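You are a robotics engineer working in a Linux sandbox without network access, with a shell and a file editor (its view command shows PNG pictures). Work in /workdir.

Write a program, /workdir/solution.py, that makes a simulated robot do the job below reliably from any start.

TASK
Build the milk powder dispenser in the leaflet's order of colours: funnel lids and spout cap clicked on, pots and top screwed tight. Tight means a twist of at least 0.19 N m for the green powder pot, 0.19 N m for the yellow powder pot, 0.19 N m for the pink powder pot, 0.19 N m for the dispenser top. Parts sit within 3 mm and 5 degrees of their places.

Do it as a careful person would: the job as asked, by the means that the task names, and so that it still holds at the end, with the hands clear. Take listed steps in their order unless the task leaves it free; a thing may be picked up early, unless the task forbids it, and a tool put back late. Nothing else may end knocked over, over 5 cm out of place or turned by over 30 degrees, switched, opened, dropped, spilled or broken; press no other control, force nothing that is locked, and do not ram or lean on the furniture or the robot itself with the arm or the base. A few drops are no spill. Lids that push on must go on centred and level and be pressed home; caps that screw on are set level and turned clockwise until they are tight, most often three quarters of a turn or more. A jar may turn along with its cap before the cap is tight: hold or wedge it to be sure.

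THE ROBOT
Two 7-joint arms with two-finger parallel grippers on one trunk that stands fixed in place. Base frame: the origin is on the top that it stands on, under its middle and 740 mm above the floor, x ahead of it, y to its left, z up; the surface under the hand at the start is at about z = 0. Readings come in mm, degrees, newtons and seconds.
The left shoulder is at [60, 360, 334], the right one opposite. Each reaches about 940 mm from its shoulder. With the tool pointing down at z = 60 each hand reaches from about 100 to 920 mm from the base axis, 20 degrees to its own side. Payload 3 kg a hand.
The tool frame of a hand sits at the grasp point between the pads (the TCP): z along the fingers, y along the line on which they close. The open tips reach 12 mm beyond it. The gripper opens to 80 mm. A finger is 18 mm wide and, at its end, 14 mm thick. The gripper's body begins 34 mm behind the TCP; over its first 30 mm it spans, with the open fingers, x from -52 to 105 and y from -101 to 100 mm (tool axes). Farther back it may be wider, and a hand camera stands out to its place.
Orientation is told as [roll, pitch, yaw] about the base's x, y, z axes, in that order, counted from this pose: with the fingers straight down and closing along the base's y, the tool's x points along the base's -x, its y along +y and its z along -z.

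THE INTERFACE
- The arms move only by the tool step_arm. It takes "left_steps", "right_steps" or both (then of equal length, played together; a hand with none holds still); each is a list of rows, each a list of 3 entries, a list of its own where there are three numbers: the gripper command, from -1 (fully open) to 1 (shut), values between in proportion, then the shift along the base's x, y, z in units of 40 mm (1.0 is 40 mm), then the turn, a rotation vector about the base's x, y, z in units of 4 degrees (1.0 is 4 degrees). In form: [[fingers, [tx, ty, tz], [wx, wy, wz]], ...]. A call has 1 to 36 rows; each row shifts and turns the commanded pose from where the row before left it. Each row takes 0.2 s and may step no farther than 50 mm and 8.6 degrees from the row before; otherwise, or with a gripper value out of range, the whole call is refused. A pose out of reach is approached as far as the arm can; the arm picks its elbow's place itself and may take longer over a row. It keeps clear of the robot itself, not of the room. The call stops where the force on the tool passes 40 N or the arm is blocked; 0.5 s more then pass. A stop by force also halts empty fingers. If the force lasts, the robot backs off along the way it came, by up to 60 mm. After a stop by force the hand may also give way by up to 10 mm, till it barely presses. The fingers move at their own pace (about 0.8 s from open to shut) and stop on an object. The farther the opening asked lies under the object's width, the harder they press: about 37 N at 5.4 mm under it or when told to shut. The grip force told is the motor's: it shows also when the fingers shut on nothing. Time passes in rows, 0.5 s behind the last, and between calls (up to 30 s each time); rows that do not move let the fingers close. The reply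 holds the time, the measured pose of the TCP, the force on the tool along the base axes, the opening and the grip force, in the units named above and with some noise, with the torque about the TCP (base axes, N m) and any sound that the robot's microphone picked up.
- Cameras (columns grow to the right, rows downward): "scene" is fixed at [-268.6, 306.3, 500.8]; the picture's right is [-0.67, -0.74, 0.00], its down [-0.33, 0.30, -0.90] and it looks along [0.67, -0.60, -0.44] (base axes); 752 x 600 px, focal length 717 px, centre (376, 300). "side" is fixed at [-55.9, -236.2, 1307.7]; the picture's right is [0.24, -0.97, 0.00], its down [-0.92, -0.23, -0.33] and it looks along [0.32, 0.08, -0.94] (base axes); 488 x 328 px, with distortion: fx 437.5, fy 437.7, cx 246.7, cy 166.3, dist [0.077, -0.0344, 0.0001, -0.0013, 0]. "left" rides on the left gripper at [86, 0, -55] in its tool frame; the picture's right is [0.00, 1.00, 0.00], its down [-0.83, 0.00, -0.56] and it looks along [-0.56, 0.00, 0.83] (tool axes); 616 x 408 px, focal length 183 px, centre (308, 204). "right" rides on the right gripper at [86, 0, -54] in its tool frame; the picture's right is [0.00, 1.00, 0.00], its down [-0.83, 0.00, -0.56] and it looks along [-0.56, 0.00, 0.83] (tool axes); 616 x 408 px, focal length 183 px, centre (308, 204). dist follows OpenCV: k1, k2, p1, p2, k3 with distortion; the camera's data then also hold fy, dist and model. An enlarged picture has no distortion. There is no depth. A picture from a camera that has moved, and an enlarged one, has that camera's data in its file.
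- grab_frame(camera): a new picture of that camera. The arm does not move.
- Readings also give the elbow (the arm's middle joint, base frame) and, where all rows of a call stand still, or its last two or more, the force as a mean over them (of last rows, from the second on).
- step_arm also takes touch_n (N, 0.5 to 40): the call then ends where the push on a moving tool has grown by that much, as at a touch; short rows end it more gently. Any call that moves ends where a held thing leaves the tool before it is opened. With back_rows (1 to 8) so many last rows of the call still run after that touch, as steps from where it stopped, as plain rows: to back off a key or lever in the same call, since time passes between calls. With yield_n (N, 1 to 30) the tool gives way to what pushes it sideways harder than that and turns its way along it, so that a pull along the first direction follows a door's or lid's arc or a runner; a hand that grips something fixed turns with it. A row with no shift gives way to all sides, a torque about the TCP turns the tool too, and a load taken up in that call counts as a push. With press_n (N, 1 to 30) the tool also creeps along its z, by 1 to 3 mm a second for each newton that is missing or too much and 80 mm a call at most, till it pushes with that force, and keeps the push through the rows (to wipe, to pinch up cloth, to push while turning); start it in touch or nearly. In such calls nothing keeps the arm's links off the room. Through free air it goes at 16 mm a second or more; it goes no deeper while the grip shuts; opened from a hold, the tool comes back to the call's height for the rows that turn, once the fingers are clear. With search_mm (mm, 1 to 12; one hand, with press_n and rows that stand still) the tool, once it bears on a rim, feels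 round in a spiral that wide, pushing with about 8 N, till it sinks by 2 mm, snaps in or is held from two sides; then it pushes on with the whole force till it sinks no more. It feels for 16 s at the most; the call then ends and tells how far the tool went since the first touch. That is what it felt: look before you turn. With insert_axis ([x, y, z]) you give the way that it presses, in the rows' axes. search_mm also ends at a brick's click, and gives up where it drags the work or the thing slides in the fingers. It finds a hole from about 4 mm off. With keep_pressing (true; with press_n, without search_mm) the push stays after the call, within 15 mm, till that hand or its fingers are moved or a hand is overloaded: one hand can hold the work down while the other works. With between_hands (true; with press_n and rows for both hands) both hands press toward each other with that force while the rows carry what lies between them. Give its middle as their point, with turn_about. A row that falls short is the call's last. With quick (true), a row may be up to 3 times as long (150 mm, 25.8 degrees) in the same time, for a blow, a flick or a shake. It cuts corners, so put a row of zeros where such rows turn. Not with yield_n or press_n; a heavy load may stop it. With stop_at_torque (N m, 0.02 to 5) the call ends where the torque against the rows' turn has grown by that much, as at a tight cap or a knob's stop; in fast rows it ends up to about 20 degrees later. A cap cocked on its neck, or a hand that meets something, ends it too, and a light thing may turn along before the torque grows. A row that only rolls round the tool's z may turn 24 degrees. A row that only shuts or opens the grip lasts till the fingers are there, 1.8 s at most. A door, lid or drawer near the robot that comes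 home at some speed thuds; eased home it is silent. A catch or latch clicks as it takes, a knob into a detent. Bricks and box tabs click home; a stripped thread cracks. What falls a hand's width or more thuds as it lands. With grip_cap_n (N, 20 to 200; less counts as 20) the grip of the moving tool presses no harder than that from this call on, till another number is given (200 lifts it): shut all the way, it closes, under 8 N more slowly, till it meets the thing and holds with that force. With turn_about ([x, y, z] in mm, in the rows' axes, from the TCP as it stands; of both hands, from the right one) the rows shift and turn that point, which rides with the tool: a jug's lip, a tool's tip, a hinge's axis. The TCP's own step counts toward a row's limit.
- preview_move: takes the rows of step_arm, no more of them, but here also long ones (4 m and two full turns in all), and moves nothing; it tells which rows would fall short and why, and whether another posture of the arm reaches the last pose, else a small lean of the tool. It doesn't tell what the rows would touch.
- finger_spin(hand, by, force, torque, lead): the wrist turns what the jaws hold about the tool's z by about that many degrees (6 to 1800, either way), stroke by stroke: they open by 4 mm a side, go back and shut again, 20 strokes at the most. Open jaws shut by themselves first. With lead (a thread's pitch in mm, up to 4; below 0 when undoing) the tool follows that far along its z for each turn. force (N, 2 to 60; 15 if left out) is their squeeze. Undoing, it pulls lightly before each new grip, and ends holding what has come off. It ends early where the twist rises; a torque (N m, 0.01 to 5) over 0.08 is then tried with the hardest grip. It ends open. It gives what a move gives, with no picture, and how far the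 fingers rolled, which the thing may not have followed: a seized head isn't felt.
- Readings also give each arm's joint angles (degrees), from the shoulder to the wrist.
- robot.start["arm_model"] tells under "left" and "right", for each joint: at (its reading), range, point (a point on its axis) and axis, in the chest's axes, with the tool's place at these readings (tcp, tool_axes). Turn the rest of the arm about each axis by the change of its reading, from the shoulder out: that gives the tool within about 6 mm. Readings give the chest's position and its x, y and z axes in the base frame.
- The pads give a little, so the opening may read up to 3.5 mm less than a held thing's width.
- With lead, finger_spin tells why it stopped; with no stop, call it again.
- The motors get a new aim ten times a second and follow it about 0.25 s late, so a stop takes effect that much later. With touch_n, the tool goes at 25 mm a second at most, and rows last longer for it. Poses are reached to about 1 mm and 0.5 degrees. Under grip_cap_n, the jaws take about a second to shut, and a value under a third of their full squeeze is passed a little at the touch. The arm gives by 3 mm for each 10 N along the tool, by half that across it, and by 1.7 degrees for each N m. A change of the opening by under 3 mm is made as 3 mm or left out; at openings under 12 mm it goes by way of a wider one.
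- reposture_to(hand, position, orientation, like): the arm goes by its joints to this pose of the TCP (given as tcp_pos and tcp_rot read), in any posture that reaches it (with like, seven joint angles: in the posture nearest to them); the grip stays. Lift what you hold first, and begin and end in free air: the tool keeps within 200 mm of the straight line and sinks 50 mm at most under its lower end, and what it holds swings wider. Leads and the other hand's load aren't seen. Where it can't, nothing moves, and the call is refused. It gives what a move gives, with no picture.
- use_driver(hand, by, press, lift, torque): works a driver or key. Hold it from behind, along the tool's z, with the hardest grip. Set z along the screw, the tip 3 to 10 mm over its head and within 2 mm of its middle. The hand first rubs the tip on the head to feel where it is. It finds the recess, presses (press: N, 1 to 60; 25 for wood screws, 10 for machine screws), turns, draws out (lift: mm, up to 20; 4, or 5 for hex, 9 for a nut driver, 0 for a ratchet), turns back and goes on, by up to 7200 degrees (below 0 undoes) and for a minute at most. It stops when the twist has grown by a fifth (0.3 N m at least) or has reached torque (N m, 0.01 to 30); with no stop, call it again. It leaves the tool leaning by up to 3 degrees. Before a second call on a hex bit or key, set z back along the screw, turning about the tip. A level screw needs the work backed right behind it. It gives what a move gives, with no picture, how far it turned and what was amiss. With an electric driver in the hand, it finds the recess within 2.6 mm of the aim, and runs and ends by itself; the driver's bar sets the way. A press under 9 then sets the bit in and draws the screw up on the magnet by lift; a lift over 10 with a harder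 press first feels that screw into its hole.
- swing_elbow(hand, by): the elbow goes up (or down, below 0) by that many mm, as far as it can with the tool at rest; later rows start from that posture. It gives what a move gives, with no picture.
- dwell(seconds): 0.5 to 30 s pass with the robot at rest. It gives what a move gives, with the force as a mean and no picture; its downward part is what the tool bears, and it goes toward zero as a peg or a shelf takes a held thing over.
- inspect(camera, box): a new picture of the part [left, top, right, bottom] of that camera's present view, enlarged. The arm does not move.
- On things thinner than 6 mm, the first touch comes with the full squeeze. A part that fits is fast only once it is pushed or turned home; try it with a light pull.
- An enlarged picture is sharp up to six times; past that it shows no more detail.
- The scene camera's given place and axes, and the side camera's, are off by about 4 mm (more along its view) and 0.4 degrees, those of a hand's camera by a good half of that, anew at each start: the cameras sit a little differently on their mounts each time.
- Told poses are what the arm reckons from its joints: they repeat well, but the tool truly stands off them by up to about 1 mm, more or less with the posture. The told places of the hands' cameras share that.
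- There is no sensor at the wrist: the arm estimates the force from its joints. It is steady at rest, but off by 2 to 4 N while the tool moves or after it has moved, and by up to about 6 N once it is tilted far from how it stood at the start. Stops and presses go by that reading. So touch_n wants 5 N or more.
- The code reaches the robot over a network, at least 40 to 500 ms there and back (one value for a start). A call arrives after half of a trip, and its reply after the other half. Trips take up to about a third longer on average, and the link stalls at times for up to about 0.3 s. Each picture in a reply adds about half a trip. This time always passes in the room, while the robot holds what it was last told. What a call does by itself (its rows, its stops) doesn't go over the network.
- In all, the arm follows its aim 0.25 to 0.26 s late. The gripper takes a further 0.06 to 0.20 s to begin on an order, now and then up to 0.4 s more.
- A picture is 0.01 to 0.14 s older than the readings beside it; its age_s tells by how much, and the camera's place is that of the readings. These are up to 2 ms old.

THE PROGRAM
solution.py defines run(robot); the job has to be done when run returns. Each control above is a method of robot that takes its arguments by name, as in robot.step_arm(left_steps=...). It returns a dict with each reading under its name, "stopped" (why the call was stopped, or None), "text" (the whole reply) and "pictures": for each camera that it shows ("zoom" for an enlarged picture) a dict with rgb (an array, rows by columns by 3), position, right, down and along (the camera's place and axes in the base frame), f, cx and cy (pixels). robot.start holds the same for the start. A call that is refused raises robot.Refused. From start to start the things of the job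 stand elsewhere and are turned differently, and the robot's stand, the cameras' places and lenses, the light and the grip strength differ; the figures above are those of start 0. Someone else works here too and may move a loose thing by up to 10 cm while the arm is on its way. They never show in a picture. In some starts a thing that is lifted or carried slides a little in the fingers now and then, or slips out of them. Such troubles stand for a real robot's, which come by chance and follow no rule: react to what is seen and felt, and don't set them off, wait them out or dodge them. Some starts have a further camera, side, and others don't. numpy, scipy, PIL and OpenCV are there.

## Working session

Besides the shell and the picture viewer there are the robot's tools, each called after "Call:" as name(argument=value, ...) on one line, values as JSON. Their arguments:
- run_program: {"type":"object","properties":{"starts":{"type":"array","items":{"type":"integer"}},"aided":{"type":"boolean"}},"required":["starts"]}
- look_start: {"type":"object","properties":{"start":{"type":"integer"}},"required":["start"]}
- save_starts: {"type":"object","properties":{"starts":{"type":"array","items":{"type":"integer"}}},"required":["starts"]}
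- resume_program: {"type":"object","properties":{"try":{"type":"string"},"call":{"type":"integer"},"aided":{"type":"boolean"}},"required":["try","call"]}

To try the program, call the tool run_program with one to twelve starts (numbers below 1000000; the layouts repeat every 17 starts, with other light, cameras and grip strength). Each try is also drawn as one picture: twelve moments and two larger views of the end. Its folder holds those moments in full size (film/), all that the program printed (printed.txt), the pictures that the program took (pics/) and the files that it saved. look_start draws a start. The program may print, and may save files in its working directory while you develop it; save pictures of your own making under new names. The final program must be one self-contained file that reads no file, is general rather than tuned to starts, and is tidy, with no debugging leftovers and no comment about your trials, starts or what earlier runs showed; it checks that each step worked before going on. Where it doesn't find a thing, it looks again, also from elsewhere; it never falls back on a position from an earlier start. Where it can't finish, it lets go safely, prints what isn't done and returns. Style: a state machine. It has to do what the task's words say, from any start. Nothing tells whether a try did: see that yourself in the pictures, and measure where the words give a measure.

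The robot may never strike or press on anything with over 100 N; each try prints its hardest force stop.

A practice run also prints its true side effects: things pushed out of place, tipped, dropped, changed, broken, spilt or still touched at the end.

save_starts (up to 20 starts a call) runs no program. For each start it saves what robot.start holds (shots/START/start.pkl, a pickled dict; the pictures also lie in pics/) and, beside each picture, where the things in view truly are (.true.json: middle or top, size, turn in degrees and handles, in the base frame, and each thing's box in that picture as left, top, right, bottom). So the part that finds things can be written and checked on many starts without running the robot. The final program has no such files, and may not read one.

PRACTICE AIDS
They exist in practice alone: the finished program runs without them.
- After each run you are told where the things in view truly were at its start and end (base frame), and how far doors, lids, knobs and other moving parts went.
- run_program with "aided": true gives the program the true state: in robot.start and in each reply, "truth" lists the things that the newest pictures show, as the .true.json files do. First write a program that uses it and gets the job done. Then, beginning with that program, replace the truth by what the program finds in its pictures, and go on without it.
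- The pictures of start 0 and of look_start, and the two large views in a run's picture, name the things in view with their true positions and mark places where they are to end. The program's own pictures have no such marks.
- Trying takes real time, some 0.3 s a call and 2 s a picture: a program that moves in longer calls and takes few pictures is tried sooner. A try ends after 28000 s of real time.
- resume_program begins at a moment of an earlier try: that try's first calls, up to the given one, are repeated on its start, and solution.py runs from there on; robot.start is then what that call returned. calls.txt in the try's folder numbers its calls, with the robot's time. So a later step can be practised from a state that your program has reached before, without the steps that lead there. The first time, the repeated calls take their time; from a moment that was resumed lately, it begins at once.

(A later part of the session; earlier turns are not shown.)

View /workdir/tmp/m.png

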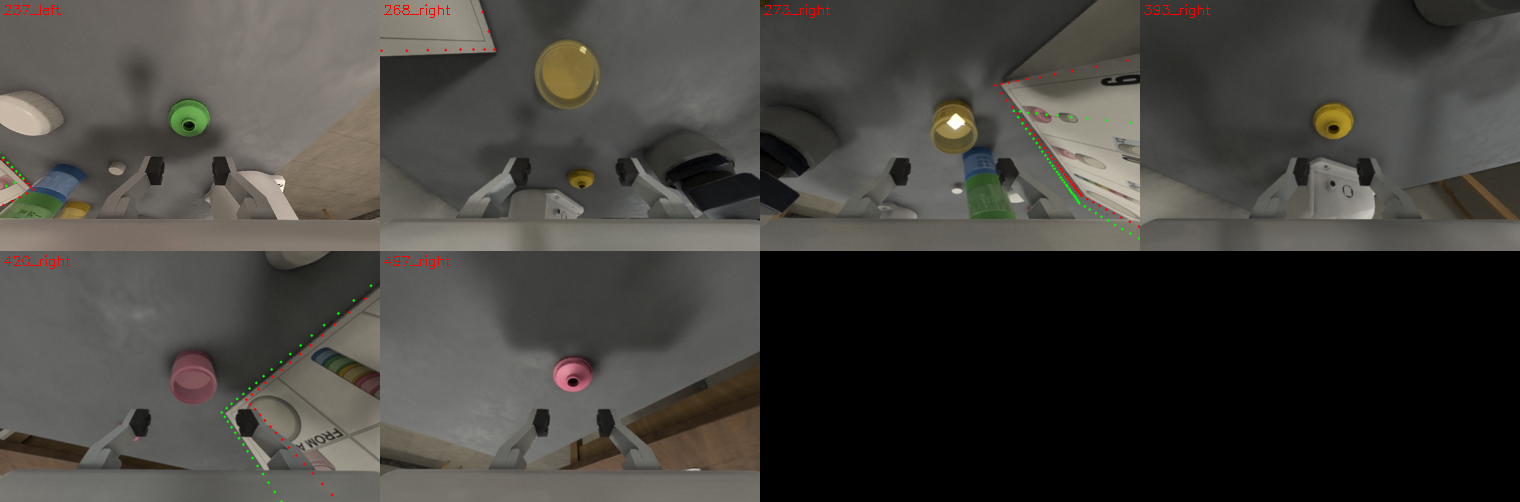

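```bash
cd /workdir && cmp solution.py runs/057_start144/solution.py && echo "final file is the one last run" && python3 -m py_compile solution.py && rm -rf __pycache__
```

```text
final file is the one last run
```

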